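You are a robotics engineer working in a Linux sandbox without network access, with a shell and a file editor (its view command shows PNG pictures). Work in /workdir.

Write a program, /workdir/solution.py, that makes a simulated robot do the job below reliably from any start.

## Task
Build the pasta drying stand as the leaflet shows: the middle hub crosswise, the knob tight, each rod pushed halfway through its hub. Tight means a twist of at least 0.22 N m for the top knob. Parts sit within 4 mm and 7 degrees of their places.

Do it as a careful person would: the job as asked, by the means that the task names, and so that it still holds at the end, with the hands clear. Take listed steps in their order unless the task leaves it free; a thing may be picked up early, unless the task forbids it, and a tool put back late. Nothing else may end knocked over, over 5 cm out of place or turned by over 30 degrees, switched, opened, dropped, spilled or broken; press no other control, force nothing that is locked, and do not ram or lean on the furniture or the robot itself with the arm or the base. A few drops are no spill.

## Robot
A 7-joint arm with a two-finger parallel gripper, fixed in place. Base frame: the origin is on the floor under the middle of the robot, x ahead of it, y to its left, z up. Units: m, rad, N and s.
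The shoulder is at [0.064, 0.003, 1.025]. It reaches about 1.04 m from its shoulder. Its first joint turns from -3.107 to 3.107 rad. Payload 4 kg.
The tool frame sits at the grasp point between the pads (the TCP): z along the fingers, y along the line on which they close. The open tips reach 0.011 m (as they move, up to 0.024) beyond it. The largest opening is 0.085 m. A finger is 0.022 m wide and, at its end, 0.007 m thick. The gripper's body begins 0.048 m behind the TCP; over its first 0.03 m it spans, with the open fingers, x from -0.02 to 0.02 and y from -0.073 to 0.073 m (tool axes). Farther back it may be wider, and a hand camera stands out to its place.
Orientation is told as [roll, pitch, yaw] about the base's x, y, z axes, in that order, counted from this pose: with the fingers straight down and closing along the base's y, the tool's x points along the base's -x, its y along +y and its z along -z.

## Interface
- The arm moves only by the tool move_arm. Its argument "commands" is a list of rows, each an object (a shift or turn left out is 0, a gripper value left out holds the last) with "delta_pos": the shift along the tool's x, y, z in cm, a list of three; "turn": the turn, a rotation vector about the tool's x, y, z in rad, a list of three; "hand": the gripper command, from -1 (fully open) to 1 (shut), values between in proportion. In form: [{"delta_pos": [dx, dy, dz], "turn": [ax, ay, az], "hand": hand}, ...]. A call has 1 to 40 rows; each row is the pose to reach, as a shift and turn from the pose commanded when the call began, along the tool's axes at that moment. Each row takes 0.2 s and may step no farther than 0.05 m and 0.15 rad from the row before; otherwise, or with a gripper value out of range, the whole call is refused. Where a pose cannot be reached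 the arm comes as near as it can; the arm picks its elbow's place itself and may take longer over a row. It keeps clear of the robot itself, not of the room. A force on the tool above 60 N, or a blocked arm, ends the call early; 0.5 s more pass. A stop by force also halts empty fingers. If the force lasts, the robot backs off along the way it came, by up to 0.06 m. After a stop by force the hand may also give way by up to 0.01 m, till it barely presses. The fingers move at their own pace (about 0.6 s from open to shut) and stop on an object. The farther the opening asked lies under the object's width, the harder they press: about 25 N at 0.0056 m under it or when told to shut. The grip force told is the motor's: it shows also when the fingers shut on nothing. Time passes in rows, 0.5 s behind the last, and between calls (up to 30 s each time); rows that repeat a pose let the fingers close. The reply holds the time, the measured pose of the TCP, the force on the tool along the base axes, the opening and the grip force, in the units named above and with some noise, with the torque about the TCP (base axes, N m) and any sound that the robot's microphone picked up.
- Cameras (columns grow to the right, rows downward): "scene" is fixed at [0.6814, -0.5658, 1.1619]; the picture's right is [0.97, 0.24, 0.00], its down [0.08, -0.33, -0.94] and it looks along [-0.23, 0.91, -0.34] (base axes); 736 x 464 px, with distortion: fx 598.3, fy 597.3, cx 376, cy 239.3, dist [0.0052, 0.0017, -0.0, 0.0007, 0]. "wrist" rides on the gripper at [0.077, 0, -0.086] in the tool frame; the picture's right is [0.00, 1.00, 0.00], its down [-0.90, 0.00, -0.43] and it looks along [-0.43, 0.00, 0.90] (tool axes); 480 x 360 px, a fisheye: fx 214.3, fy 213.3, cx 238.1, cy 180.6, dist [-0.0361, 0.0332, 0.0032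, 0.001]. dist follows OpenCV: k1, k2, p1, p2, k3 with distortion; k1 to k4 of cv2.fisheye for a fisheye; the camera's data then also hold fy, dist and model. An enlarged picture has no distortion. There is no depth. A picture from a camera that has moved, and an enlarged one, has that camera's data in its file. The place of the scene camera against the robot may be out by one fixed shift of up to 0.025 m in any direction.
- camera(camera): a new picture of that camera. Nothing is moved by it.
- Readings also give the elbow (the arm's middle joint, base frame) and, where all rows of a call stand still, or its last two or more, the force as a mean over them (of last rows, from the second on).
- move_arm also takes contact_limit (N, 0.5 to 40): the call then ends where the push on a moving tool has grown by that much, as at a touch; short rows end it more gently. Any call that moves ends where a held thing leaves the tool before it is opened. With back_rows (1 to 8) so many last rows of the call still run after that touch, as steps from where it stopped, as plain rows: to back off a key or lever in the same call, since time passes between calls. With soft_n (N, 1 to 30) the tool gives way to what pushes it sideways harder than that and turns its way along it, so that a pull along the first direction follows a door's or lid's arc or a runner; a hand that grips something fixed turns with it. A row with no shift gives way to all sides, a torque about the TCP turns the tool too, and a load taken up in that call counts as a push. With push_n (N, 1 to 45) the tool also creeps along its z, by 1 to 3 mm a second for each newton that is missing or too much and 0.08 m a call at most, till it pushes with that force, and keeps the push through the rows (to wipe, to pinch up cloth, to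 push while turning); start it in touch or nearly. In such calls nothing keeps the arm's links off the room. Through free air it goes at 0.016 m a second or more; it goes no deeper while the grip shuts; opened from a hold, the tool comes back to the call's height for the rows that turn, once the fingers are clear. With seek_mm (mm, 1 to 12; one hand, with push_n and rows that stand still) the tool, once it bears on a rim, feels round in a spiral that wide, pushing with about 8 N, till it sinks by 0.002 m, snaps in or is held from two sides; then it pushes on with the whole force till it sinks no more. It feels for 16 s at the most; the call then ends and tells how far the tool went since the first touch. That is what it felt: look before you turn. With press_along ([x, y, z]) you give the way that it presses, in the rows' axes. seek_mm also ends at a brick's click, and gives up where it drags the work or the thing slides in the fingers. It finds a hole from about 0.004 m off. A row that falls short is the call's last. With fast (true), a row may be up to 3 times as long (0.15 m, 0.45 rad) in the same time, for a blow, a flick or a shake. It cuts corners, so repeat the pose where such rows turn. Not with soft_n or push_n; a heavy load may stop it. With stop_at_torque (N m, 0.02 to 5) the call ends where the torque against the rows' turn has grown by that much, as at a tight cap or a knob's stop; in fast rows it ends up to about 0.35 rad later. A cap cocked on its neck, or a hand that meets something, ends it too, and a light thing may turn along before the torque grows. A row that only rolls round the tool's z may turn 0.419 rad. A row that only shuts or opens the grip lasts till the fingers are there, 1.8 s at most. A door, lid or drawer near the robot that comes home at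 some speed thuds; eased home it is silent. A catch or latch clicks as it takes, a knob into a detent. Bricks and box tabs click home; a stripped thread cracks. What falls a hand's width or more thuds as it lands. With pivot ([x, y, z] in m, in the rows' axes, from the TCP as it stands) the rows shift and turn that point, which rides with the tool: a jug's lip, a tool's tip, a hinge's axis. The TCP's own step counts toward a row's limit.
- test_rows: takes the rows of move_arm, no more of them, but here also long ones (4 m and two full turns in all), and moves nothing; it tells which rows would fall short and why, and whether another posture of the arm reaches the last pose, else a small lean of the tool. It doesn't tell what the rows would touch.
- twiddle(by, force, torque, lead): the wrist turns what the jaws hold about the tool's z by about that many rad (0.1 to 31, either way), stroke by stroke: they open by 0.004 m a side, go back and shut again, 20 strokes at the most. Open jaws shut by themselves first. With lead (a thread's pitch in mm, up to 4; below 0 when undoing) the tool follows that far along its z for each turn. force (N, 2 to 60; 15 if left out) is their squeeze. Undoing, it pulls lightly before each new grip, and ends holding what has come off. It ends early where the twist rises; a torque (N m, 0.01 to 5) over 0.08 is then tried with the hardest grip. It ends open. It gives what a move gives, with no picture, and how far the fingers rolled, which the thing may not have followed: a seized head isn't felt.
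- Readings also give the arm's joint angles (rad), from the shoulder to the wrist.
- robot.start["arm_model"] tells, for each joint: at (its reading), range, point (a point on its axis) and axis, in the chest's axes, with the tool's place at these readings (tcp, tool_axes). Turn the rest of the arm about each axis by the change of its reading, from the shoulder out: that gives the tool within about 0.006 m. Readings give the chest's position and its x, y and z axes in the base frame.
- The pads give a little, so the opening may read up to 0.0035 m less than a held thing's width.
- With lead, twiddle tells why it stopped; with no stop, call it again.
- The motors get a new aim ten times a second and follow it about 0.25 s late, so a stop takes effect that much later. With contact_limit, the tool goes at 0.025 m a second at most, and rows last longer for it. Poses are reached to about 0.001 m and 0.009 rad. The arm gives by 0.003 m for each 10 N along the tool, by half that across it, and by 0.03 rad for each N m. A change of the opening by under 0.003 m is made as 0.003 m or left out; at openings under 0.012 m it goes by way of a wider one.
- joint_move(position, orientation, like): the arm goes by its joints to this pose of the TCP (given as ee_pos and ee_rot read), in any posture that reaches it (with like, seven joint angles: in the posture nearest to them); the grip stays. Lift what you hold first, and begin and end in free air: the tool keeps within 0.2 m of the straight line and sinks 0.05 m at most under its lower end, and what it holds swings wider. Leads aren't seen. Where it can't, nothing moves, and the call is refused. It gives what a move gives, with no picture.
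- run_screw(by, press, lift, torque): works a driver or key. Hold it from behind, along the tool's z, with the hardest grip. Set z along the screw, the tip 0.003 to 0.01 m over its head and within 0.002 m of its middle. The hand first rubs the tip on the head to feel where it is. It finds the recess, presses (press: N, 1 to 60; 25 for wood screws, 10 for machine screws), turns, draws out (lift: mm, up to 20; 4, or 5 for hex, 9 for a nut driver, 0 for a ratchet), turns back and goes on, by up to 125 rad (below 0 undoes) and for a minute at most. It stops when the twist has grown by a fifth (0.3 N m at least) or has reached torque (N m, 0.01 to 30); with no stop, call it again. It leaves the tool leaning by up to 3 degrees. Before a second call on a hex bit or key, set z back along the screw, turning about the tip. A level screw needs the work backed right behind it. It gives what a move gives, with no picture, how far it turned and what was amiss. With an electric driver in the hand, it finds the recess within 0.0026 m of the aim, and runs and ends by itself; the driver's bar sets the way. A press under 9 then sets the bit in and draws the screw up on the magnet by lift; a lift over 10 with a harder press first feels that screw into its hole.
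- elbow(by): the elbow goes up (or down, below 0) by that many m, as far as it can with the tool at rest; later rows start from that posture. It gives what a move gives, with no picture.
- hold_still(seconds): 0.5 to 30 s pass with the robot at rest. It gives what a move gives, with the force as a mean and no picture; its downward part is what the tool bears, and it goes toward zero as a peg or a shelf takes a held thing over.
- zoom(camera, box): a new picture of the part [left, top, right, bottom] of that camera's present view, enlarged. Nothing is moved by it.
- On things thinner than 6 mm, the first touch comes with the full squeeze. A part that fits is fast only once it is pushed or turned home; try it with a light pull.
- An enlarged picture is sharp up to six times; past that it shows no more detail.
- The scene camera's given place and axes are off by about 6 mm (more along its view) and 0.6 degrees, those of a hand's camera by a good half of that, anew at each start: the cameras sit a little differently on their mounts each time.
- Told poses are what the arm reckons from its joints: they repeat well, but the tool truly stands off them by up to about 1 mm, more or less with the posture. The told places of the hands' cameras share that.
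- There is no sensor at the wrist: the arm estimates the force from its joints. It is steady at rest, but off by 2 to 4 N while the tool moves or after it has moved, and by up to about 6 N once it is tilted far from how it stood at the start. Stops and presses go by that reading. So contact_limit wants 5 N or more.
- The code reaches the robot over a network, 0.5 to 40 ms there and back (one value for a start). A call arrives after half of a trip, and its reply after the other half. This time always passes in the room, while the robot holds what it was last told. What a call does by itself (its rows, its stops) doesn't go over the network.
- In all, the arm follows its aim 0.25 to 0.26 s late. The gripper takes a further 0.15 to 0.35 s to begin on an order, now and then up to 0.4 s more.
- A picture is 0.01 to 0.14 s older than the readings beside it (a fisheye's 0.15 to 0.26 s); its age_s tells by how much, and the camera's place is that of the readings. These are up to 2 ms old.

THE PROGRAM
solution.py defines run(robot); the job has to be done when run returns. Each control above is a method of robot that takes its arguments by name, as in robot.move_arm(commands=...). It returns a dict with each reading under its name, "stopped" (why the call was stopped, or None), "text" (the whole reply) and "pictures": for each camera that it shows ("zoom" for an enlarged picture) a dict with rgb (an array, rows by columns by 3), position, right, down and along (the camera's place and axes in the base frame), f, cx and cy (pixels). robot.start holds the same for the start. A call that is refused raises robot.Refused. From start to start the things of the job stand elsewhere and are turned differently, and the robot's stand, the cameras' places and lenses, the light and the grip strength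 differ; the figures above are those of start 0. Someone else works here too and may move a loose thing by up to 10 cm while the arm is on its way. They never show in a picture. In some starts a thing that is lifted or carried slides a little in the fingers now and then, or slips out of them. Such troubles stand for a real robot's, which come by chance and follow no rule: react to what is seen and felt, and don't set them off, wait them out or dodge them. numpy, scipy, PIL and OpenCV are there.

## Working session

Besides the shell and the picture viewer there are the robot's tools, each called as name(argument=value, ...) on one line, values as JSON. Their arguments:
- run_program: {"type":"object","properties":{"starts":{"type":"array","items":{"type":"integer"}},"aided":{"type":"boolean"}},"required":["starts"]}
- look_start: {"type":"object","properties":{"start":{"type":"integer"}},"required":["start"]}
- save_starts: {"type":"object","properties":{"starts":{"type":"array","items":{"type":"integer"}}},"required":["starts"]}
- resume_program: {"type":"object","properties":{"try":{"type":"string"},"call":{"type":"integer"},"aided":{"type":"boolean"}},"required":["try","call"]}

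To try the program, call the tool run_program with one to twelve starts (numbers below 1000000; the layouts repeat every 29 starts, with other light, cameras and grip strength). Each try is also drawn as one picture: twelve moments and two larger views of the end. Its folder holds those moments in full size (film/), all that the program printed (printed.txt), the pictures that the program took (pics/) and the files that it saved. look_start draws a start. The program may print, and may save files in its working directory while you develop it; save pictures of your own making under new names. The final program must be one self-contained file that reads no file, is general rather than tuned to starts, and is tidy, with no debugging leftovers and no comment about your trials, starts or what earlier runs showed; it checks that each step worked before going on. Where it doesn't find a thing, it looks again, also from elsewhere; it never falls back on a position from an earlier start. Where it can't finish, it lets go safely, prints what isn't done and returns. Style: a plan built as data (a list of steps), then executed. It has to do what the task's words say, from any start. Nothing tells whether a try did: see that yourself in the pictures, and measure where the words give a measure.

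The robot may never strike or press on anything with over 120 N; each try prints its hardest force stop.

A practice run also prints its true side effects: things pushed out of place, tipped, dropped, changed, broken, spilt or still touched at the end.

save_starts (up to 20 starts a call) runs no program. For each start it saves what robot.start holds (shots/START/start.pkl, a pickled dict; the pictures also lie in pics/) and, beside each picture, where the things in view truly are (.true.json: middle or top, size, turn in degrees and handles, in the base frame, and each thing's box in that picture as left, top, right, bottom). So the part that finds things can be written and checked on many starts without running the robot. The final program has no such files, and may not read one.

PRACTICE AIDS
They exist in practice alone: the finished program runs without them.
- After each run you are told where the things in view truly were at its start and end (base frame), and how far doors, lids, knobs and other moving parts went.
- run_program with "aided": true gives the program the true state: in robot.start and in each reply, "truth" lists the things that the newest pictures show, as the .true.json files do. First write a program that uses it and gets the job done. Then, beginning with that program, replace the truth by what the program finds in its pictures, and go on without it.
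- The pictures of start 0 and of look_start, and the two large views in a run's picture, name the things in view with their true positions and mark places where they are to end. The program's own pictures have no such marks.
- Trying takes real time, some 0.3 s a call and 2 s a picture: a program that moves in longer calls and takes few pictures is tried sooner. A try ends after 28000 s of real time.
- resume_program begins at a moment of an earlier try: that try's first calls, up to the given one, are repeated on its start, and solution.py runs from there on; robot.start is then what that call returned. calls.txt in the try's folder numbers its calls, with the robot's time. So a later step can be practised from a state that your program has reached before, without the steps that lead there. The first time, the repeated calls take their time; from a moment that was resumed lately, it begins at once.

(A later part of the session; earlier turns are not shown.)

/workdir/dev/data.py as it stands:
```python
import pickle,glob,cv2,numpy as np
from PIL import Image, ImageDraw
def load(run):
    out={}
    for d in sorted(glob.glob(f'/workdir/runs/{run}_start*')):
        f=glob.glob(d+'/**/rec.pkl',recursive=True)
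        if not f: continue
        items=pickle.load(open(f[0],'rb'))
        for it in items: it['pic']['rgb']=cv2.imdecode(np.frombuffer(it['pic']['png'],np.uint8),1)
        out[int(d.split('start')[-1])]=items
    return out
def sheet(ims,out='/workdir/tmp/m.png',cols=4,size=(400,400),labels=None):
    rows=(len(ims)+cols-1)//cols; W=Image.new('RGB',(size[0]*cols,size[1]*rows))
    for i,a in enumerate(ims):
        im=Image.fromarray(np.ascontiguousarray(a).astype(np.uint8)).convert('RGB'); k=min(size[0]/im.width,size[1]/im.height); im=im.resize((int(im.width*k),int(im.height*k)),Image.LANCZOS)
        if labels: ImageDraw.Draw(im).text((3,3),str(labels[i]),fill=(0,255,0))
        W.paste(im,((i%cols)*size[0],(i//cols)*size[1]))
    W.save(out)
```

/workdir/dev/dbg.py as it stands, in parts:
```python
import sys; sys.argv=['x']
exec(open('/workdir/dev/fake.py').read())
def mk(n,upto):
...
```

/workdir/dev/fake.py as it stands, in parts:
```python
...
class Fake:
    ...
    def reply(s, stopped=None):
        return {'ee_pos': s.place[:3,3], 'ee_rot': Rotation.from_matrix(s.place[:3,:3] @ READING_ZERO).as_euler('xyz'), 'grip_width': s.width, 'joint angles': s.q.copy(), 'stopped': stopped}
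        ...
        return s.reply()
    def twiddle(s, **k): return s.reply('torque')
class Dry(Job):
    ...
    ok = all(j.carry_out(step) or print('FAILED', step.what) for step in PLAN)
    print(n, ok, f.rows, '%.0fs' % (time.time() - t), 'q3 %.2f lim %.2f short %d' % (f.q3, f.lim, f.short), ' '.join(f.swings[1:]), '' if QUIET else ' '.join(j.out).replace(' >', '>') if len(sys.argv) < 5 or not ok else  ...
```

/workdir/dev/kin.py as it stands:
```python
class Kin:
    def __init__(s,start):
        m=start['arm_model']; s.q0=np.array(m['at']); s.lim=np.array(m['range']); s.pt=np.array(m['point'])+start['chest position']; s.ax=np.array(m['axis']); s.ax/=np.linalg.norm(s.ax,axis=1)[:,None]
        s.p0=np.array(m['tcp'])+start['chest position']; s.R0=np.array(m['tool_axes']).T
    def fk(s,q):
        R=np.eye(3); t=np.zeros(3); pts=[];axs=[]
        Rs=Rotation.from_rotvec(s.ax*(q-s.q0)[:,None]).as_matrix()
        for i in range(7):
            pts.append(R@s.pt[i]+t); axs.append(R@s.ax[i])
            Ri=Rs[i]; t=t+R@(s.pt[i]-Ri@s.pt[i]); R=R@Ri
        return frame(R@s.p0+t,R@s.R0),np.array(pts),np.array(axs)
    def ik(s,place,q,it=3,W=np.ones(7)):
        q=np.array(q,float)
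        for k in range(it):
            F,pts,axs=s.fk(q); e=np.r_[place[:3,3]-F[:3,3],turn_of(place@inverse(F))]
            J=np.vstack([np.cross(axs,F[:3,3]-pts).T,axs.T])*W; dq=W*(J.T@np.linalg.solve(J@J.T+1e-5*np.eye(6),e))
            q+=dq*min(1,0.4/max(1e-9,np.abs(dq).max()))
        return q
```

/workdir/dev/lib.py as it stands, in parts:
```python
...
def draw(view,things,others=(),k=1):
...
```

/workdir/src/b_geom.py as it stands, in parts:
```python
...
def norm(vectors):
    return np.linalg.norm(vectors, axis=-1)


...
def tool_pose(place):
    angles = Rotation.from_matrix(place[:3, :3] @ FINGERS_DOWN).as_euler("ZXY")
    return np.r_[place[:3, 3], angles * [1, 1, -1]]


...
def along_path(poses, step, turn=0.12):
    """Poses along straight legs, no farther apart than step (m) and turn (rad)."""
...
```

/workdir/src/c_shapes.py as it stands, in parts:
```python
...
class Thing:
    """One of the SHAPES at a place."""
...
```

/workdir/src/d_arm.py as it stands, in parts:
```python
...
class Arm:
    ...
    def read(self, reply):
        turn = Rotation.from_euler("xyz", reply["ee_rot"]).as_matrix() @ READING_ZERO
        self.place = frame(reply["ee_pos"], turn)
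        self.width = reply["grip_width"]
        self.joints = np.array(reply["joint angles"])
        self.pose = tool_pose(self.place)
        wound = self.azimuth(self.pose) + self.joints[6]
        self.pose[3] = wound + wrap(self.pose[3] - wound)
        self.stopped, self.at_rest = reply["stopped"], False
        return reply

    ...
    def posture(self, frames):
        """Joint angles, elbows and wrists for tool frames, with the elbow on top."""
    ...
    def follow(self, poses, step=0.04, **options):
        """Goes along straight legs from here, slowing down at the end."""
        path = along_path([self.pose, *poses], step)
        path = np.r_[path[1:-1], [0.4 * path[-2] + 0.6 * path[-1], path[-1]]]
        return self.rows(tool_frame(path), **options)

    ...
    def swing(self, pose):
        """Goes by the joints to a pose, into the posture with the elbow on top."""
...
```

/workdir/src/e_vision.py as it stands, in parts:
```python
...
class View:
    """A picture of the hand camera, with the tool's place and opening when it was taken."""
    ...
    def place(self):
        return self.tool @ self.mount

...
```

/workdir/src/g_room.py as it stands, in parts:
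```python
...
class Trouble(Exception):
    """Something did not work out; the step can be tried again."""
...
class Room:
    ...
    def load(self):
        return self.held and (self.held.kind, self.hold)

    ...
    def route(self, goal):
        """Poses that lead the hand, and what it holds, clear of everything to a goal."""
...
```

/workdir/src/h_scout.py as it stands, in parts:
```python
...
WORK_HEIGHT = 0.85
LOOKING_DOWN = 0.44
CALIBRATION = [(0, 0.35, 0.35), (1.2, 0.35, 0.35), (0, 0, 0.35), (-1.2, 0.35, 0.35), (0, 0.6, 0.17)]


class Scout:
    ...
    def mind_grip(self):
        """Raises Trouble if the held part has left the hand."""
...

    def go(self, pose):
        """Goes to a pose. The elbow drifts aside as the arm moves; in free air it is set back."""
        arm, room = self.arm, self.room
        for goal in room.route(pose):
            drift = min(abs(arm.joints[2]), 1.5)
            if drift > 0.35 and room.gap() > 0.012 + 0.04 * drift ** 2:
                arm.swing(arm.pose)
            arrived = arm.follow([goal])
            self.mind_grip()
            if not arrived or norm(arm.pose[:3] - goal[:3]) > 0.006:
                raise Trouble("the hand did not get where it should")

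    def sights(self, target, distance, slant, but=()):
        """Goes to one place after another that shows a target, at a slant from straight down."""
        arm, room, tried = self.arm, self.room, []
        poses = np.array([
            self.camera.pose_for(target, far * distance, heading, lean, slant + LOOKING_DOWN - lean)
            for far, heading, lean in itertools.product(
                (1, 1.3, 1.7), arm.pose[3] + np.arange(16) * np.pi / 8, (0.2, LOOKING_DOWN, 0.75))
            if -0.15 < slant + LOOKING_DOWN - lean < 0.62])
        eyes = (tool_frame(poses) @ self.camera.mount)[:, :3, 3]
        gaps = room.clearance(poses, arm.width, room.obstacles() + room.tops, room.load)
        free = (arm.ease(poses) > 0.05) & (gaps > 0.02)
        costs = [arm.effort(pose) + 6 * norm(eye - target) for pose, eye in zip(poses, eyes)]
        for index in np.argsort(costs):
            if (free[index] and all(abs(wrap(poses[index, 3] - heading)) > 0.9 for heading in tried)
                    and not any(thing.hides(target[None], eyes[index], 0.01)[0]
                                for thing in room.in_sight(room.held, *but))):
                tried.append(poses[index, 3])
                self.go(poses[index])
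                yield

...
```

```bash
cd /workdir; python3 - <<'EOF'
s=open('src/h_scout.py').read()
a=s.index('    def go(self, pose):'); b=s.index('    def sights(')
s=s[:a]+'''    def right_elbow(self):
        """Sets the elbow, which drifts aside as the tool moves, back on top."""
        arm = self.arm
        if DRIFT < arm.drift < QUARTER and abs(arm.joints[1]) > 0.2:
            arm.read(self.robot.elbow(by=0.3))
        if arm.drift > DRIFT and self.room.gap() > 0.01 + 0.04 * min(arm.drift, 1.5) ** 2:
            arm.swing(arm.pose)

    def go(self, pose):
        arm = self.arm
        for goal in along_path([arm.pose, *self.room.route(pose)], 0.16, 1.2)[1:]:
            self.right_elbow()
            arrived = arm.follow([goal])
            self.mind_grip()
            if not arrived or norm(arm.pose[:3] - goal[:3]) > 0.006:
                raise Trouble("the hand did not get where it should")

'''+s[b:]
s=s.replace("LOOKING_DOWN = 0.44\n","LOOKING_DOWN = 0.44\nDRIFT = 0.35\n")
open('src/h_scout.py','w').write(s)
s=open('src/d_arm.py').read()
s=s.replace('''        self.pose = tool_pose(self.place)
''','''        self.drift = abs(self.joints[2])
        self.pose = tool_pose(self.place)
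''')
open('src/d_arm.py','w').write(s)
s=open('dev/fake.py').read()
s=s.replace("""    def twiddle(s""","""    def elbow(s, by):
        top = s.arm.posture(s.place[None])[1][0][2]; s.nel += 1
        for _ in range(80):
            F, pts, axs = s.K.fk(s.q)
            if pts[3][2] > top - 0.006: break
            J = np.vstack([np.cross(axs, F[:3,3]-pts).T, axs.T]); n = np.linalg.svd(J)[2][-1]
            q = max((s.K.ik(s.place, s.q + k*n, 1) for k in (0.05, -0.05)), key=lambda q: s.K.fk(q)[1][3][2])
            if s.K.fk(q)[1][3][2] < pts[3][2]: break
            s.q = q
        return s.reply()
    nel = 0
    def twiddle(s""")
s=s.replace("'q3 %.2f lim %.2f short %d' % (f.q3, f.lim, f.short)","'q3 %.2f lim %.2f short %d el %d' % (f.q3, f.lim, f.short, f.nel)")
open('dev/fake.py','w').write(s)
EOF
export OMP_NUM_THREADS=1; (timeout 560 python3 dev/fake.py $(seq 0 14) > tmp/f1.txt 2>&1 &) ; timeout 560 python3 dev/fake.py $(seq 15 28) > tmp/f2.txt 2>&1; sleep 25; cut -c1-180 tmp/f1.txt tmp/f2.txt | head -70
```

```text
0 True 1656 18s q3 0.63 lim 0.08 short 0 el 11 0.4:2/86 0.4:3/114 -0.4:2/246 -0.4:5/65 0.4:0/97 -0.4:0/89 0.5:4/33 -0.4:0/108 -0.2:0/124 0.5:1/33 0.5:8/97 0.6:3/91 -0.4:0/85 0.4:2/
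1 True 1644 14s q3 0.72 lim 0.10 short 0 el 9 0.4:1/88 -0.4:5/83 0.4:1/92 0.4:1/82 0.4:3/138 0.4:8/39 -0.6:2/60 0.3:1/119 
2 True 1632 16s q3 0.76 lim 0.08 short 0 el 11 0.5:3/88 -0.4:3/51 0.4:3/27 -0.4:2/98 0.6:1/72 -0.0:0/150 0.4:7/46 0.5:6/69 -0.4:0/42 0.4:2/121 
3 True 1655 16s q3 0.94 lim 0.15 short 0 el 11 0.4:2/74 -0.5:9/92 0.4:3/108 0.4:4/116 0.4:3/72 -0.5:6/67 0.4:3/29 0.2:0/155 -0.4:0/47 -0.3:1/121 
4 True 1590 12s q3 0.84 lim 0.16 short 0 el 23 0.4:2/89 -0.4:3/72 -0.4:5/107 0.4:5/45 0.6:61/83 -0.4:4/76 0.5:8/27 0.6:12/61 -0.4:5/76 0.4:3/93 -0.4:4/37 -0.1:0/226 0.4:1/81 0.5:4/
5 True 1613 13s q3 1.05 lim 0.15 short 0 el 11 0.4:0/56 0.5:10/67 0.4:3/27 -0.6:10/70 0.4:6/128 0.4:3/18 -0.0:0/151 0.6:14/67 -0.5:2/46 -0.4:6/124 -0.4:0/101 0.2:0/130 
6 True 1612 16s q3 0.69 lim 0.10 short 0 el 6 0.4:2/85 0.4:0/40 -0.4:0/143 -0.7:14/55 0.4:2/55 0.4:2/18 -0.0:0/121 0.4:1/33 -0.4:0/32 -0.4:0/83 0.3:2/116 
7 True 1624 12s q3 0.71 lim 0.18 short 0 el 19 0.4:3/88 0.5:6/83 0.7:9/60 -0.4:4/31 -0.4:5/66 0.5:1/74 -0.3:1/210 0.5:2/30 -0.5:5/102 -0.4:7/84 0.4:4/24 -0.4:3/83 0.4:2/92 0.1:0/14
8 True 1788 27s q3 0.84 lim 0.10 short 0 el 11 0.4:1/88 0.5:0/33 -0.4:0/134 -0.4:4/132 0.4:8/111 0.5:0/60 0.4:4/34 -0.4:2/141 0.4:0/24 0.0:0/100 0.4:1/103 0.6:1/49 0.4:5/28 -0.5:1/
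9 True 1652 16s q3 0.76 lim 0.10 short 0 el 8 0.4:2/88 -0.5:10/70 0.6:0/70 -0.0:0/145 -0.4:5/73 -0.4:1/33 -0.6:5/36 -0.4:0/73 0.8:22/120 
10 True 1617 14s q3 0.94 lim 0.19 short 0 el 15 -0.4:2/88 0.5:5/73 0.4:4/67 0.9:17/60 -0.5:5/31 -0.4:3/33 0.6:2/94 -0.0:0/202 -0.4:3/40 0.4:5/102 -0.3:1/141 
11 True 1608 14s q3 0.75 lim 0.14 short 0 el 11 0.4:3/32 0.4:4/41 -0.4:3/82 -0.4:4/85 -0.4:3/18 -0.0:0/151 -0.4:0/69 -0.4:3/30 0.7:17/120 
12 True 1654 15s q3 0.84 lim 0.10 short 0 el 12 0.4:3/88 -0.4:3/157 0.5:10/85 -0.4:3/84 0.2:0/219 0.4:2/77 -0.4:2/150 
13 True 1554 14s q3 0.54 lim 0.16 short 0 el 8 0.4:2/89 -0.4:4/72 0.4:7/26 -0.4:2/122 -0.1:0/226 0.4:7/99 -0.5:4/189 
14 True 1570 13s q3 0.78 lim 0.12 short 0 el 8 0.4:2/173 -0.4:3/42 -0.4:3/84 -0.2:0/163 -0.4:0/80 -0.4:3/40 0.4:2/68 -0.4:1/36 0.3:1/123 
15 True 1635 14s q3 0.88 lim 0.10 short 0 el 13 0.4:3/88 0.4:4/84 -0.5:9/89 0.4:3/27 -0.6:11/37 0.4:3/18 -0.0:0/169 0.4:2/61 -0.4:7/75 -0.4:2/37 -0.4:7/98 -0.4:1/36 0.3:1/125 
16 True 1632 16s q3 0.63 lim 0.19 short 0 el 13 0.4:2/87 -0.4:9/90 0.4:8/71 0.4:6/99 -0.4:4/145 0.5:1/83 -0.0:0/178 -0.4:4/75 0.4:1/24 -0.4:0/36 -0.5:0/36 -0.0:0/133 
17 True 1643 14s q3 0.93 lim 0.21 short 0 el 19 0.4:3/74 -0.4:4/45 -0.4:5/63 0.6:9/100 0.4:4/82 -0.4:2/48 -0.6:11/61 0.9:18/69 0.4:6/93 0.4:3/63 -0.4:3/73 -0.2:0/223 -0.4:1/85 0.5:
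18 True 1633 14s q3 1.20 lim 0.20 short 0 el 18 0.4:3/89 0.4:4/33 -0.4:4/70 0.8:13/61 -0.4:4/92 -0.4:1/101 -0.0:0/218 1.0:16/82 -0.6:6/102 0.4:0/72 0.2:0/151 
19 True 1642 18s q3 0.81 lim 0.08 short 0 el 11 0.4:2/74 -0.4:3/93 0.4:7/114 0.4:4/85 0.4:7/118 0.5:7/112 0.4:3/62 -0.5:1/78 -0.0:0/165 0.5:13/27 0.4:0/78 -0.4:0/37 0.4:0/30 -0.4:3
20 True 1609 13s q3 0.69 lim 0.24 short 0 el 11 0.5:2/173 -0.4:5/116 0.4:7/105 0.4:4/91 -0.4:4/145 0.2:0/160 0.4:4/24 -0.4:6/57 0.6:12/34 -0.1:0/144 
21 True 1655 16s q3 0.94 lim 0.19 short 0 el 15 0.4:3/31 -0.4:6/39 0.5:6/49 0.7:7/61 -0.4:3/36 0.4:1/110 0.2:0/197 -0.4:2/90 0.4:8/56 -0.4:0/30 0.4:0/77 -0.3:1/139 
22 True 1619 13s q3 0.49 lim 0.11 short 0 el 5 0.4:0/73 0.4:4/80 0.4:2/31 -0.4:1/24 -0.0:0/144 -0.5:1/46 -0.4:0/36 0.4:1/83 -0.4:2/119 
23 True 1607 16s q3 0.86 lim 0.14 short 0 el 14 0.4:3/89 -0.4:6/150 0.5:7/78 0.4:4/82 -0.4:3/48 0.0:0/226 0.5:8/34 0.5:9/31 -0.4:4/67 0.5:2/70 -0.3:2/154 
24 True 1591 12s q3 0.54 lim 0.15 short 0 el 10 0.5:4/88 0.5:5/55 0.4:2/61 -0.4:3/52 -0.0:0/197 -0.4:8/74 -0.4:1/30 0.5:6/139 
25 True 1607 15s q3 0.60 lim 0.08 short 0 el 10 0.4:0/79 0.4:1/260 -0.4:2/31 0.4:6/88 -0.4:1/50 0.4:3/135 0.4:5/79 -0.4:2/36 0.3:1/119 
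26 True 1566 15s q3 0.88 lim 0.16 short 0 el 10 0.4:1/107 0.4:3/82 -0.4:5/90 0.6:10/73 -0.1:0/157 0.4:8/37 0.5:1/64 0.4:4/77 -0.4:6/113 -0.4:2/135 
27 True 1707 19s q3 2.05 lim 0.10 short 0 el 11 0.4:0/88 0.4:2/53 -0.4:5/56 -0.6:3/117 -0.1:0/81 0.4:0/44 0.5:7/87 -0.5:1/39 -0.4:4/91 0.4:3/61 0.4:1/70 -1.7:80/125 0.5:5/75 
28 True 1606 15s q3 0.63 lim 0.10 short 0 el 7 0.4:1/72 -0.5:5/82 0.5:3/80 0.4:3/103 -0.4:3/43 -0.4:3/77 0.2:0/131 0.4:1/33 -0.5:0/44 0.4:3/119 
```

```bash
cd /workdir; cat >> dev/lib.py <<'EOF'

def views(run):
    V=pickle.load(open(glob.glob(f'/workdir/runs/{run}/views.pkl')[0],'rb'))
    for it in V: it['pic']['rgb']=cv2.imdecode(np.frombuffer(it['pic']['png'],np.uint8),1)
    return V
def vw(it,k=-1): return View(it['pic'],it['place'],it['fits'][k]['mount'] if it['fits'] else it['mount'],it['width'])
def things_of(f): return Thing(f['kind'],f['place'].copy()),[Thing(k,p) for k,p in f['others']]
def show(V,ids,k=-1,cols=4,size=(400,400),raw=False):
    ims=[];lab=[]
    for i in ids:
        i,kk=(i if isinstance(i,tuple) else (i,k)); it=V[i]; v=vw(it,kk)
        if it['fits'] and not raw: t,o=things_of(it['fits'][kk]); ims.append(draw(v,[t],o)); lab.append('v%d %s %.2f'%(i,t.kind,it['fits'][kk]['score']))
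        else: ims.append(it['pic']['rgb']); lab.append('v%d'%i)
    sheet(ims,cols=cols,size=size,labels=lab)
EOF
cut -c1-170 runs/013_start60/log.txt | grep -n -E "identify|fit v.* rod" | head -40
```

```text
20:  39.7 #24     identify v8 knob 0.95 [278.5 270.4 768.8] moved [ 0.3 -3.3 -5.3] [ 0.   0.  -0.1] err [-0.5 -0.6 -0.2] tilt 0
21:  39.7 #25     identify v9 hub 0.96 [200.8 529.  765.6] moved [ 6.6 -8.7 -8.5] [  0.    0.  133.6] err [-0.2 -0.  -0.4] tilt 0
22:  39.7 #26     identify v10 hub 0.92 [136.6 465.3 765.6] moved [ 5.4 -6.4 -8.5] [  0.    0.  139.7] err [-0.4 -0.7 -0.4] tilt 0
23:  39.7 #27     identify v11 hub 0.94 [219.1 621.6 765.6] moved [ 0.9 -0.1 -8.5] [0.  0.  9.1] err [ 0.1  0.6 -0.4] tilt 0
24:  39.7 #28     identify v12 collar 0.91 [274.8 560.8 769.9] moved [-0.4  5.1 -4.1] [ 0.   0.  27.6] err [-0.2 -0.2 -0.1] tilt 0
25:  39.7 #29     identify v13 collar 0.88 [334.2 550.6 769.9] moved [-4.   0.9 -4.2] [ 0.  0. 65.] err [ 0.2 -0.4 -0.1] tilt 0
26:  39.7 #30     identify v14 collar 0.52 [441.   94.1 753.1] moved [-17.2  18.4 -20.9] [ 14.7 119.9 119.9] err [ 266.  -283.9  -16.9] tilt 0
27:  39.7 #31     identify v15 collar 0.40 [512.7 145.2 752.9] moved [  6.6 -35.5 -21.2] [85. 35. 35.] err [ 337.7 -232.8  -17.1] tilt 0
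28:  39.7 #32     identify v16 collar 0.43 [270.4 254.3 765.1] moved [-16.8  13.7  -8.9] [ 23.8 114.3 114.3] err [  95.4 -123.7   -4.9] tilt 0
29:  39.7 #33     identify v17 collar 0.04 [270.5 315.6 753.1] moved [  4.3 -30.1 -21. ] [81.8 44.5 44.5] err [ 95.5 -62.4 -16.9] tilt 0
30:  39.7 #34     identify v18 collar 0.98 [439.8 141.8 765.1] moved [-21.4  -2.9  -9. ] [ 19.5 117.  117. ] err [ 264.8 -236.2   -4.9] tilt 0
31:  39.7 #35     fit v19 rod 0.99 [563.7 183.4 771.2] moved [-1.9  0.3  0.1] [ 0.  -0.  -0.2] err [ 0.7 -0.6  0.2] tilt 90
32:  39.7 #36     fit v20 rod 0.97 [590.5 157.5 771.1] moved [-1.1  0.4 -0. ] [ 0.  -0.  -0.3] err [1.5 0.5 0.1] tilt 90
33:  39.7 #37     fit v21 rod 0.92 [548.4 220.2 771. ] moved [ 0.9  3.1 -0.1] [ 0.  -0.  -0.2] err [11.4 10.2 -0. ] tilt 90
34:  39.7 #38     fit v22 rod 0.98 [616.6 130.5 770.6] moved [-3.   1.4 -0.5] [ 0.  -0.  -0.2] err [ 1.6 -0.5 -0.4] tilt 90
35:  39.7 #39     fit v23 rod 0.87 [284.4 244.3 771. ] moved [-3.1  1.2 -0. ] [ 0.   0.  -0.1] err [-252.6   34.3    0. ] tilt 90
36:  39.7 #40     fit v24 rod 0.51 [648.8  98.4 771.9] moved [ 3.2 -0.6  0.8] [ 0.  -0.  -0.3] err [ 7.8 -5.6  0.9] tilt 90
37:  39.7 #41     fit v25 rod 0.86 [467.9  62.6 771.6] moved [ 0.3 -2.5  0.5] [-0.  -0.  -0.3] err [-121.1  -94.4    0.6] tilt 90
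115: 193.9 #137     identify v38 collar 0.48 [441.4 104.4 764.9] moved [  1.1 -37.3  -0. ] [90. -0. -0.] err [ -24.6 -220.6  -75.1] tilt 0
117: 193.9 #139      identify v40 collar 0.37 [501.8 -11.3 753. ] moved [-37.2 -37.2 -21.1] [85.  34.8 34.8] err [  35.8 -336.3  -87. ] tilt 0
121: 200.7 #143       identify v42 collar 0.92 [173.9 377.8 770.2] moved [-3.9  3.6 -3.9] [ 0.   0.  43.7] err [-1.1 -0.2  0.2] tilt 0
187: 497.2 #236      fit v55 rod 0.94 [547.6 220.4 771.2] moved [-0.9  0.2  0.2] [-0.   0.  -0.1] err [10.6 10.4  0.2] tilt 90
205: 526.1 #262     fit v61 rod 0.98 [370.5 248.  868. ] moved [ 0.1 -0.6 -0.4] [ 0.  -0.   0.1] err [ 0.5 -0.  -0. ] tilt 92
223: 551.2 #280      fit v65 rod 1.00 [563.1 184.  771.4] moved [-0.6  0.6  0.1] [ 0.  -0.  -0.1] err [0.1 1.  0.4] tilt 90
241: 576.8 #303     fit v71 rod 0.89 [399.4 223.  868. ] moved [-0.2  0.2 -0.4] [ 0.  -0.   0.1] err [ 1.4 -0.  -0. ] tilt 92
260: 603.4 #323      fit v76 rod 0.99 [589.6 158.  771.3] moved [-0.8  0.5  0.3] [ 0.  -0.  -0.2] err [0.6 1.  0.3] tilt 90
278: 633.6 #349     fit v82 rod 0.97 [568.  253.5 931.7] moved [ 0.9 -1.  -0.8] [0.  0.  0.5] err [ 0.  -0.5  0.7] tilt 92
296: 660.1 #367      fit v86 rod 0.66 [284.1 241.8 770.8] moved [-0.3 -2.4 -0.2] [-0.  -0.  -0.3] err [-167.9  -97.2 -100.2] tilt 90
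298: 660.1 #369       fit v88 rod 0.90 [250.8 264.9 771.2] moved [-0.3  1.4  0.1] [ 0.   0.  -1.7] err [-201.2  -74.1  -99.8] tilt 90
302: 662.8 #372      fit v89 rod 0.66 [251.1 263.8 771.5] moved [ 0.3 -1.   0.3] [-0. -0.  0.] err [-200.9  -75.2  -99.5] tilt 90
304: 662.8 #374       fit v91 rod 0.82 [218.1 294.9 771.4] moved [1.1 0.5 0.4] [-0. -0.  0.] err [-233.9  -44.1  -99.6] tilt 90
305: 662.8 #375       fit v92 rod 0.11 [ 13.9 136.1 771.6] moved [-1.  -0.3  0.6] [ 0. -0.  0.] err [-438.1 -202.9  -99.4] tilt 90
306: 662.8 #376       fit v93 rod 0.10 [ 13.9 242.5 771.6] moved [-1.   0.   0.5] [-0.   0.  -0.1] err [-438.1  -96.5  -99.4] tilt 90
307: 662.8 #377       fit v94 rod 0.09 [313.  484.  771.7] moved [0.  1.6 0.6] [0. 0. 0.] err [-139.   145.   -99.3] tilt 90
308: 662.8 #378       fit v95 rod 0.15 [387.4 405.9 771.6] moved [0.4 1.5 0.6] [ 0.   0.  -0.1] err [-64.6  66.9 -99.4] tilt 90
309: 662.8 #379       fit v96 rod 0.13 [194.8 205.4 770.9] moved [ 1.8 -1.  -0.2] [-0.  -0.  -0.2] err [-257.2 -133.6 -100.1] tilt 90
310: 662.8 #380       fit v97 rod 0.26 [172.2 284.9 770.9] moved [ 1.3  0.4 -0.1] [-0.  -0.  -0.5] err [-279.8  -54.1 -100.1] tilt 90
311: 662.8 #381       fit v98 rod 0.27 [234.1 241.4 770.7] moved [ 1.2  1.  -0.4] [-0. -0.  0.] err [-217.9  -97.6 -100.3] tilt 90
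312: 662.8 #382       fit v99 rod 0.23 [137.5 260.2 771.1] moved [-1.5  1.7  0. ] [-0.   0.  -0.1] err [-314.5  -78.8  -99.9] tilt 90
313: 662.8 #383       fit v100 rod 0.04 [289.1 484.8 771.2] moved [0.1 0.3 0.2] [-0.  -0.   0.1] err [-162.9  145.8  -99.8] tilt 90
```

```bash
cd /workdir; cut -c1-175 runs/013_start60/log.txt | sed -n 150,260p
```

```text
 258.8 #183   release 
 261.2 #185   go [ 386  405 1051] [-45   0  43]
 263.8 #188   fit v48 hub 0.83 [466.3 325.2 999.7] moved [-0.  -0.3 -0.4] [-0.1  0.  -0.2] err [ 0.3  0.2 -0.3] tilt 0
 263.8 #188  carry_out ===== screw the knob on, tight (real 249)
 263.8 #188   fetch 
 263.8 #188    search 
 263.8 #188    go [278 270 834] [-30   0   0]
 266.7 #189    look_again 
 267.7 #191     fit v49 knob 0.95 [278.5 271.3 769.3] moved [-0.   0.9  0.5] [ 0.  0. -0.] err [-0.5  0.3  0.3] tilt 0
 267.7 #191    go [278 271 834] [-30   0   0]
 268.9 #192    close_on knob [278 271 779] [-30   0   0] w 0.038 cost 0.38
 274.9 #195   go [ 422  337 1064] [-14   0   0]
 278.3 #196   measure_hold 
 279.3 #198    best/1 v50 knob 0.86 [ 422.6  335.9 1052.8] moved [ 0.  -0.1  0. ] [ 0.  0. -0.] err [-0.4 -0.1 -0.2] tilt 0
 279.3 #198   measure_stand 
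 279.3 #198    fit v50 foot 0.85 [466.7 325.7 752.1] moved [0.3 0.2 0. ] [ 0.   0.  -0.1] err [ 0.7 -0.3  0.1] tilt 0
 279.3 #198   go [ 466  326 1061] [-15   0   0]
 286.0 #204   release 
 357.9 #212   !! twiddle None None [0.4665, 0.3265, 1.0463] 0.0547 15.359 [0.873, 0.525, 0.346, 1.171, -0.159, 1.471, -2.672]
 357.9 #212   knob_gap 
 359.0 #214    best/3 v51 knob 0.87 [ 466.2  325.9 1035.4] moved [-0.5  0.2  0.4] [-0.2  0.2  0. ] err [ 0.2 -0.1  0.4] tilt 0
 434.1 #220   !! twiddle None None [0.467, 0.3263, 1.0434] 0.0544 15.533 [0.904, 0.532, 0.421, 1.182, -0.213, 1.468, -2.808]
 434.1 #220   knob_gap 
 435.1 #222    best/3 v52 knob 0.83 [ 466.3  325.9 1032.5] moved [-0.3  0.2 -2.6] [-0.2  0.1  0. ] err [ 0.3 -0.1  0.5] tilt 0
 484.1 #224   !! twiddle the twist at the wrist rose to the torque asked for None [0.4661, 0.3256, 1.0422] 0.0544 7.226 [0.581, 0.534, -0.171, 1.161, 0.093, 1.463, -0.283]
 484.1 #224   knob_gap 
 485.1 #226    best/3 v53 knob 0.90 [ 466.4  325.6 1031.3] moved [-0.2 -0.1 -3.8] [ 0.1 -0.3  0. ] err [ 0.4 -0.4  0.3] tilt 0
 487.0 #227   go [ 341  225 1150] [39  0 25]
 490.1 #229   is_seated 
 490.1 #229    go [ 350  234 1088] [39  0 25]
 492.3 #232    fit v54 knob 0.93 [ 466.7  325.7 1031.2] moved [ 0.1  0.  -0. ] [ 0.   0.  -0.1] err [ 0.7 -0.3  0.2] tilt 0
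 492.3 #232  carry_out ===== push the first rod of the lowest hub halfway through (real 458)
 492.3 #232   start_rod 
 492.3 #232    fetch 
 492.3 #232     search 
 493.6 #233     go [549 221 835] [45  0 16]
 496.2 #234     look_again 
 497.2 #236      fit v55 rod 0.94 [547.6 220.4 771.2] moved [-0.9  0.2  0.2] [-0.   0.  -0.1] err [10.6 10.4  0.2] tilt 90
 497.2 #236      measure_end 
 497.2 #237       best/9 v56 rod 0.90 [537.2 210.  771.2] moved [-10.4 -10.4  -0. ] [0. 0. 0.] err [ 0.2 -0.   0.2] tilt 90
 497.2 #237     go [538 211 836] [45  0 16]
 498.8 #238     close_on rod [549 222 783] [45  0 16] w 0.010 cost 4.16
 504.1 #241    go [333 219 958] [45  0 16]
 507.2 #242    measure_hold 
 508.2 #244     best/1 v57 rod 0.98 [321.2 207.1 947.2] moved [-0.   0.1  0. ] [-0.  0. -0.] err [0.2 0.1 0.2] tilt 90
 508.2 #245    best/1 v58 hub 0.95 [466.9 325.9 872.1] moved [0.3 0.2 0. ] [0.  0.  2.7] err [0.9 0.9 0.1] tilt 0
 508.2 #245    go [345 221 883] [48  0 16]
 513.8 #250    push_rod 
 516.4 #253     best/1 v59 hub 0.88 [466.9 326.  872.1] moved [-0.1  0.1  0. ] [ 0.   0.  -0.1] err [0.9 1.  0.1] tilt 0
 516.4 #253    push_rod 
 519.7 #256     best/1 v60 hub 0.98 [466.7 325.9 872.1] moved [-0.3  0.   0. ] [ 0.   0.  -0.1] err [0.7 0.9 0.1] tilt 0
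 519.7 #256    release 
 522.2 #258   stroke 
 523.4 #259    go [299 139 921] [48 20 18]
 525.1 #260    look_again 
 526.1 #262     fit v61 rod 0.98 [370.5 248.  868. ] moved [ 0.1 -0.6 -0.4] [ 0.  -0.   0.1] err [ 0.5 -0.  -0. ] tilt 92
 526.1 #262     measure_end 
 526.1 #263      best/9 v62 rod 0.91 [370.5 247.8 867.9] moved [-0.  -0.1 -0.1] [0. 0. 0.] err [ 0.5 -0.2 -0.1] tilt 92
 526.1 #263    go [300 138 921] [48 20 18]
 528.0 #264    close_on rod [297 162 872] [48 20 18] w 0.010 cost 6.51
 532.9 #267    push_rod 
 535.8 #268    push_rod 
 538.7 #269    push_rod 
 542.7 #272     best/1 v63 hub 0.92 [466.9 325.9 872.1] moved [-0. -0.  0.] [ 0.   0.  -0.2] err [0.9 0.9 0.1] tilt 0
 542.7 #272    release 
 545.1 #274   measure_end 
 546.2 #276    best/9 v64 rod 0.90 [452.8 338.9 872. ] moved [ 0.8 -0.3 -0.1] [0. 0. 0.] err [ 0.8 -0.1  1. ] tilt 90
 546.2 #276  carry_out ===== push the second rod of the lowest hub halfway through (real 507)
 546.2 #276   start_rod 
 546.2 #276    fetch 
 546.2 #276     search 
 548.1 #277     go [565 184 836] [45  0 16]
 550.2 #278     look_again 
 551.2 #280      fit v65 rod 1.00 [563.1 184.  771.4] moved [-0.6  0.6  0.1] [ 0.  -0.  -0.1] err [0.1 1.  0.4] tilt 90
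 551.2 #280      measure_end 
 551.2 #281       best/9 v66 rod 0.96 [563.  183.8 771.3] moved [-0.1 -0.3 -0. ] [0. 0. 0.] err [0.  0.8 0.3] tilt 90
 551.2 #281     go [564 185 836] [45  0 16]
 552.9 #282     close_on rod [575 196 783] [45  0 16] w 0.010 cost 5.22
 558.2 #285    go [369 187 959] [48  0 16]
 560.5 #286    measure_hold 
 561.5 #288     best/1 v67 rod 0.98 [357.2 175.8 946.2] moved [0.1 0.1 0. ] [ 0.1 -0.1  0. ] err [0.2 0.8 0.2] tilt 90
 561.5 #289    best/1 v68 hub 0.96 [467.  325.7 872.1] moved [ 0.1 -0.2  0. ] [ 0.   0.  -0.3] err [1.  0.7 0.1] tilt 0
 561.5 #289    go [375 195 884] [48  0 16]
 564.4 #291    push_rod 
 567.0 #294     best/1 v69 hub 0.94 [466.8 325.9 872.1] moved [-0.2  0.2  0. ] [0.  0.  0.3] err [0.8 0.9 0.1] tilt 0
 567.0 #294    push_rod 
 570.3 #297     best/1 v70 hub 0.96 [467.  325.9 872.1] moved [-0.1  0.3  0. ] [0.  0.  0.4] err [1.  0.9 0.1] tilt 0
 570.3 #297    release 
 572.8 #299   stroke 
 574.2 #300    go [341 129 922] [47 20 18]
 575.8 #301    look_again 
 576.8 #303     fit v71 rod 0.89 [399.4 223.  868. ] moved [-0.2  0.2 -0.4] [ 0.  -0.   0.1] err [ 1.4 -0.  -0. ] tilt 92
 576.8 #303     measure_end 
 576.8 #304      best/9 v72 rod 0.94 [399.4 222.8 867.9] moved [ 0.  -0.1 -0.1] [0. 0. 0.] err [ 1.4 -0.2 -0.1] tilt 92
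 576.8 #304    go [327 114 921] [47 20 18]
 578.7 #305    close_on rod [325 138 872] [47 20 18] w 0.010 cost 6.34
 583.9 #308    push_rod 
 586.8 #309    push_rod 
 590.7 #312     best/1 v73 hub 0.88 [466.9 326.  872.1] moved [-0.2  0.3  0. ] [0.  0.  0.3] err [-0.1  1.   0.1] tilt 0
 590.7 #312    push_rod 
 594.7 #315     best/1 v74 hub 0.94 [466.6 325.7 872.1] moved [-0.4  0.   0. ] [0.  0.  0.2] err [-0.4  0.7  0.1] tilt 0
 594.7 #315    release 
 597.4 #317   measure_end 
 598.4 #319    best/9 v75 rod 0.88 [481.3 311.9 872. ] moved [-0.5 -0.3 -0. ] [0. 0. 0.] err [0.3 0.9 1. ] tilt 90
 598.4 #319  carry_out ===== push the first rod of the middle hub halfway through (real 558)
 598.4 #319   start_rod 
 598.4 #319    fetch 
 598.4 #319     search 
 600.3 #320     go [584 151 832] [45  0 25]
 602.4 #321     look_again 
 603.4 #323      fit v76 rod 0.99 [589.6 158.  771.3] moved [-0.8  0.5  0.3] [ 0.  -0.  -0.2] err [0.6 1.  0.3] tilt 90
```

```bash
cd /workdir; cat > tmp/t.py <<'EOF'
exec(open('/workdir/dev/lib.py').read())
V=views('013_start60')
show(V,[7,18,23,25,24,21,14,38],cols=4,size=(480,400))
EOF
python3 tmp/t.py
```

```text
(no output)
```

View /workdir/tmp/m.png

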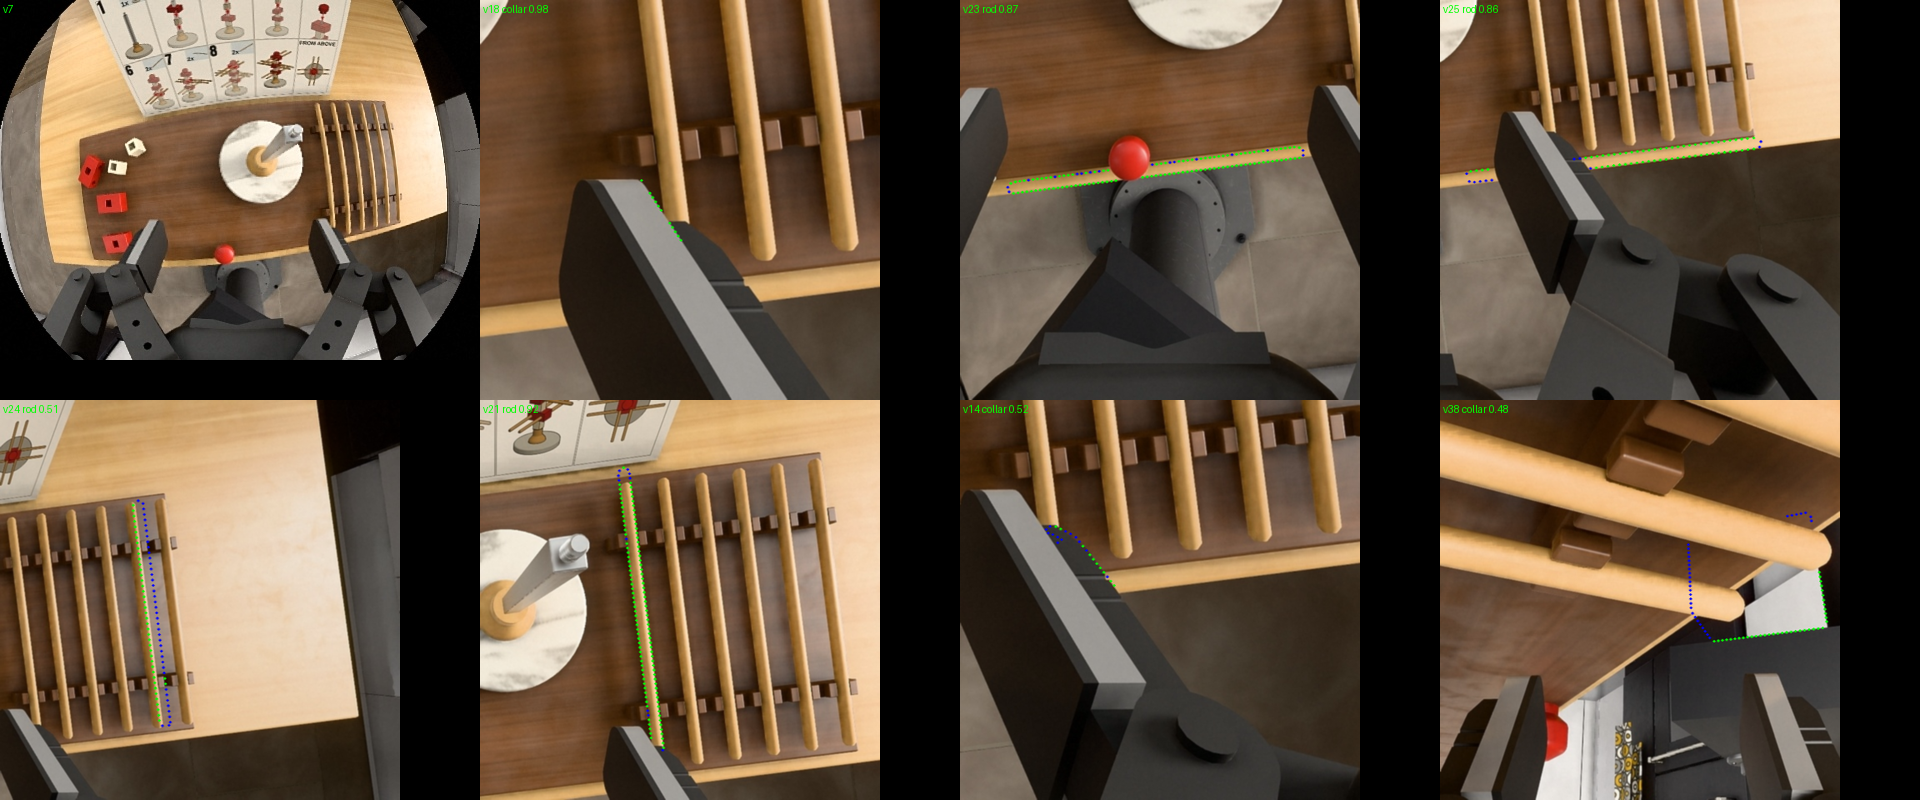

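```bash
cd /workdir; grep -E "best/(1|27) v.* (collar|hub|knob)" runs/013_start60/log.txt | cut -c1-170 | head -16; cat > tmp/t.py <<'EOF'
exec(open('/workdir/dev/lib.py').read())
V=views('013_start60'); W=views('013_start63')
ids=[i for i,it in enumerate(V) if it['fits'] and it['fits'][-1]['kind']=='foot' and i>10]
print(ids)
V2=[V[i] for i in ids]+[W[39]]
show(V2,[(i,0) for i in range(len(V2))][:4]+[(len(V2)-1,0),(len(V2)-1,1)],cols=3,size=(640,640))
EOF
python3 tmp/t.py
```

```text
  67.8 #52    best/1 v27 collar 0.83 [ 436.8  293.2 1053.3] moved [-0.  -0.1  0.4] [-0.4  0.5  0. ] err [0.8 0.2 1.3] tilt 0
 103.2 #76    best/1 v30 hub 0.81 [ 497.   293.4 1051.4] moved [-0.   0.2  0.3] [-0.5 -0.5 -0.2] err [0.  0.4 0.4] tilt 0
 136.5 #99    best/1 v33 collar 0.76 [ 497.8  294.3 1055.2] moved [0.2 0.2 0.2] [-0.   0.1  0. ] err [0.8 0.3 0.2] tilt 1
 136.5 #99    best/27 v33 collar 0.72 [ 498.1  293.8 1053.7] moved [ 0.5 -0.3 -1.3] [10.9 11.1  0.1] err [ 1.1 -0.2 -1.3] tilt 1
 171.3 #120    best/1 v36 hub 0.86 [ 435.2  293.5 1049.2] moved [-0.2 -0.3  0.1] [ 0.2 -0.2  0. ] err [ 0.2 -0.5  0.2] tilt 1
 216.7 #153    best/1 v44 collar 0.85 [ 432.4  359.3 1053.8] moved [-0.3  0.2 -0.1] [0.7 0.7 0. ] err [ 0.4  0.3 -0.2] tilt 0
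 248.4 #175    best/1 v47 hub 0.84 [ 435.9  357.3 1048.9] moved [-0.  -0.1 -0.1] [-0.1 -0.2  0.1] err [-0.1  0.3 -0.1] tilt 0
 279.3 #198    best/1 v50 knob 0.86 [ 422.6  335.9 1052.8] moved [ 0.  -0.1  0. ] [ 0.  0. -0.] err [-0.4 -0.1 -0.2] tilt 0
 508.2 #245    best/1 v58 hub 0.95 [466.9 325.9 872.1] moved [0.3 0.2 0. ] [0.  0.  2.7] err [0.9 0.9 0.1] tilt 0
 516.4 #253     best/1 v59 hub 0.88 [466.9 326.  872.1] moved [-0.1  0.1  0. ] [ 0.   0.  -0.1] err [0.9 1.  0.1] tilt 0
 519.7 #256     best/1 v60 hub 0.98 [466.7 325.9 872.1] moved [-0.3  0.   0. ] [ 0.   0.  -0.1] err [0.7 0.9 0.1] tilt 0
 542.7 #272     best/1 v63 hub 0.92 [466.9 325.9 872.1] moved [-0. -0.  0.] [ 0.   0.  -0.2] err [0.9 0.9 0.1] tilt 0
 561.5 #289    best/1 v68 hub 0.96 [467.  325.7 872.1] moved [ 0.1 -0.2  0. ] [ 0.   0.  -0.3] err [1.  0.7 0.1] tilt 0
 567.0 #294     best/1 v69 hub 0.94 [466.8 325.9 872.1] moved [-0.2  0.2  0. ] [0.  0.  0.3] err [0.8 0.9 0.1] tilt 0
 570.3 #297     best/1 v70 hub 0.96 [467.  325.9 872.1] moved [-0.1  0.3  0. ] [0.  0.  0.4] err [1.  0.9 0.1] tilt 0
 590.7 #312     best/1 v73 hub 0.88 [466.9 326.  872.1] moved [-0.2  0.3  0. ] [0.  0.  0.3] err [-0.1  1.   0.1] tilt 0
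[27, 30, 33, 36, 44, 47, 50]
```

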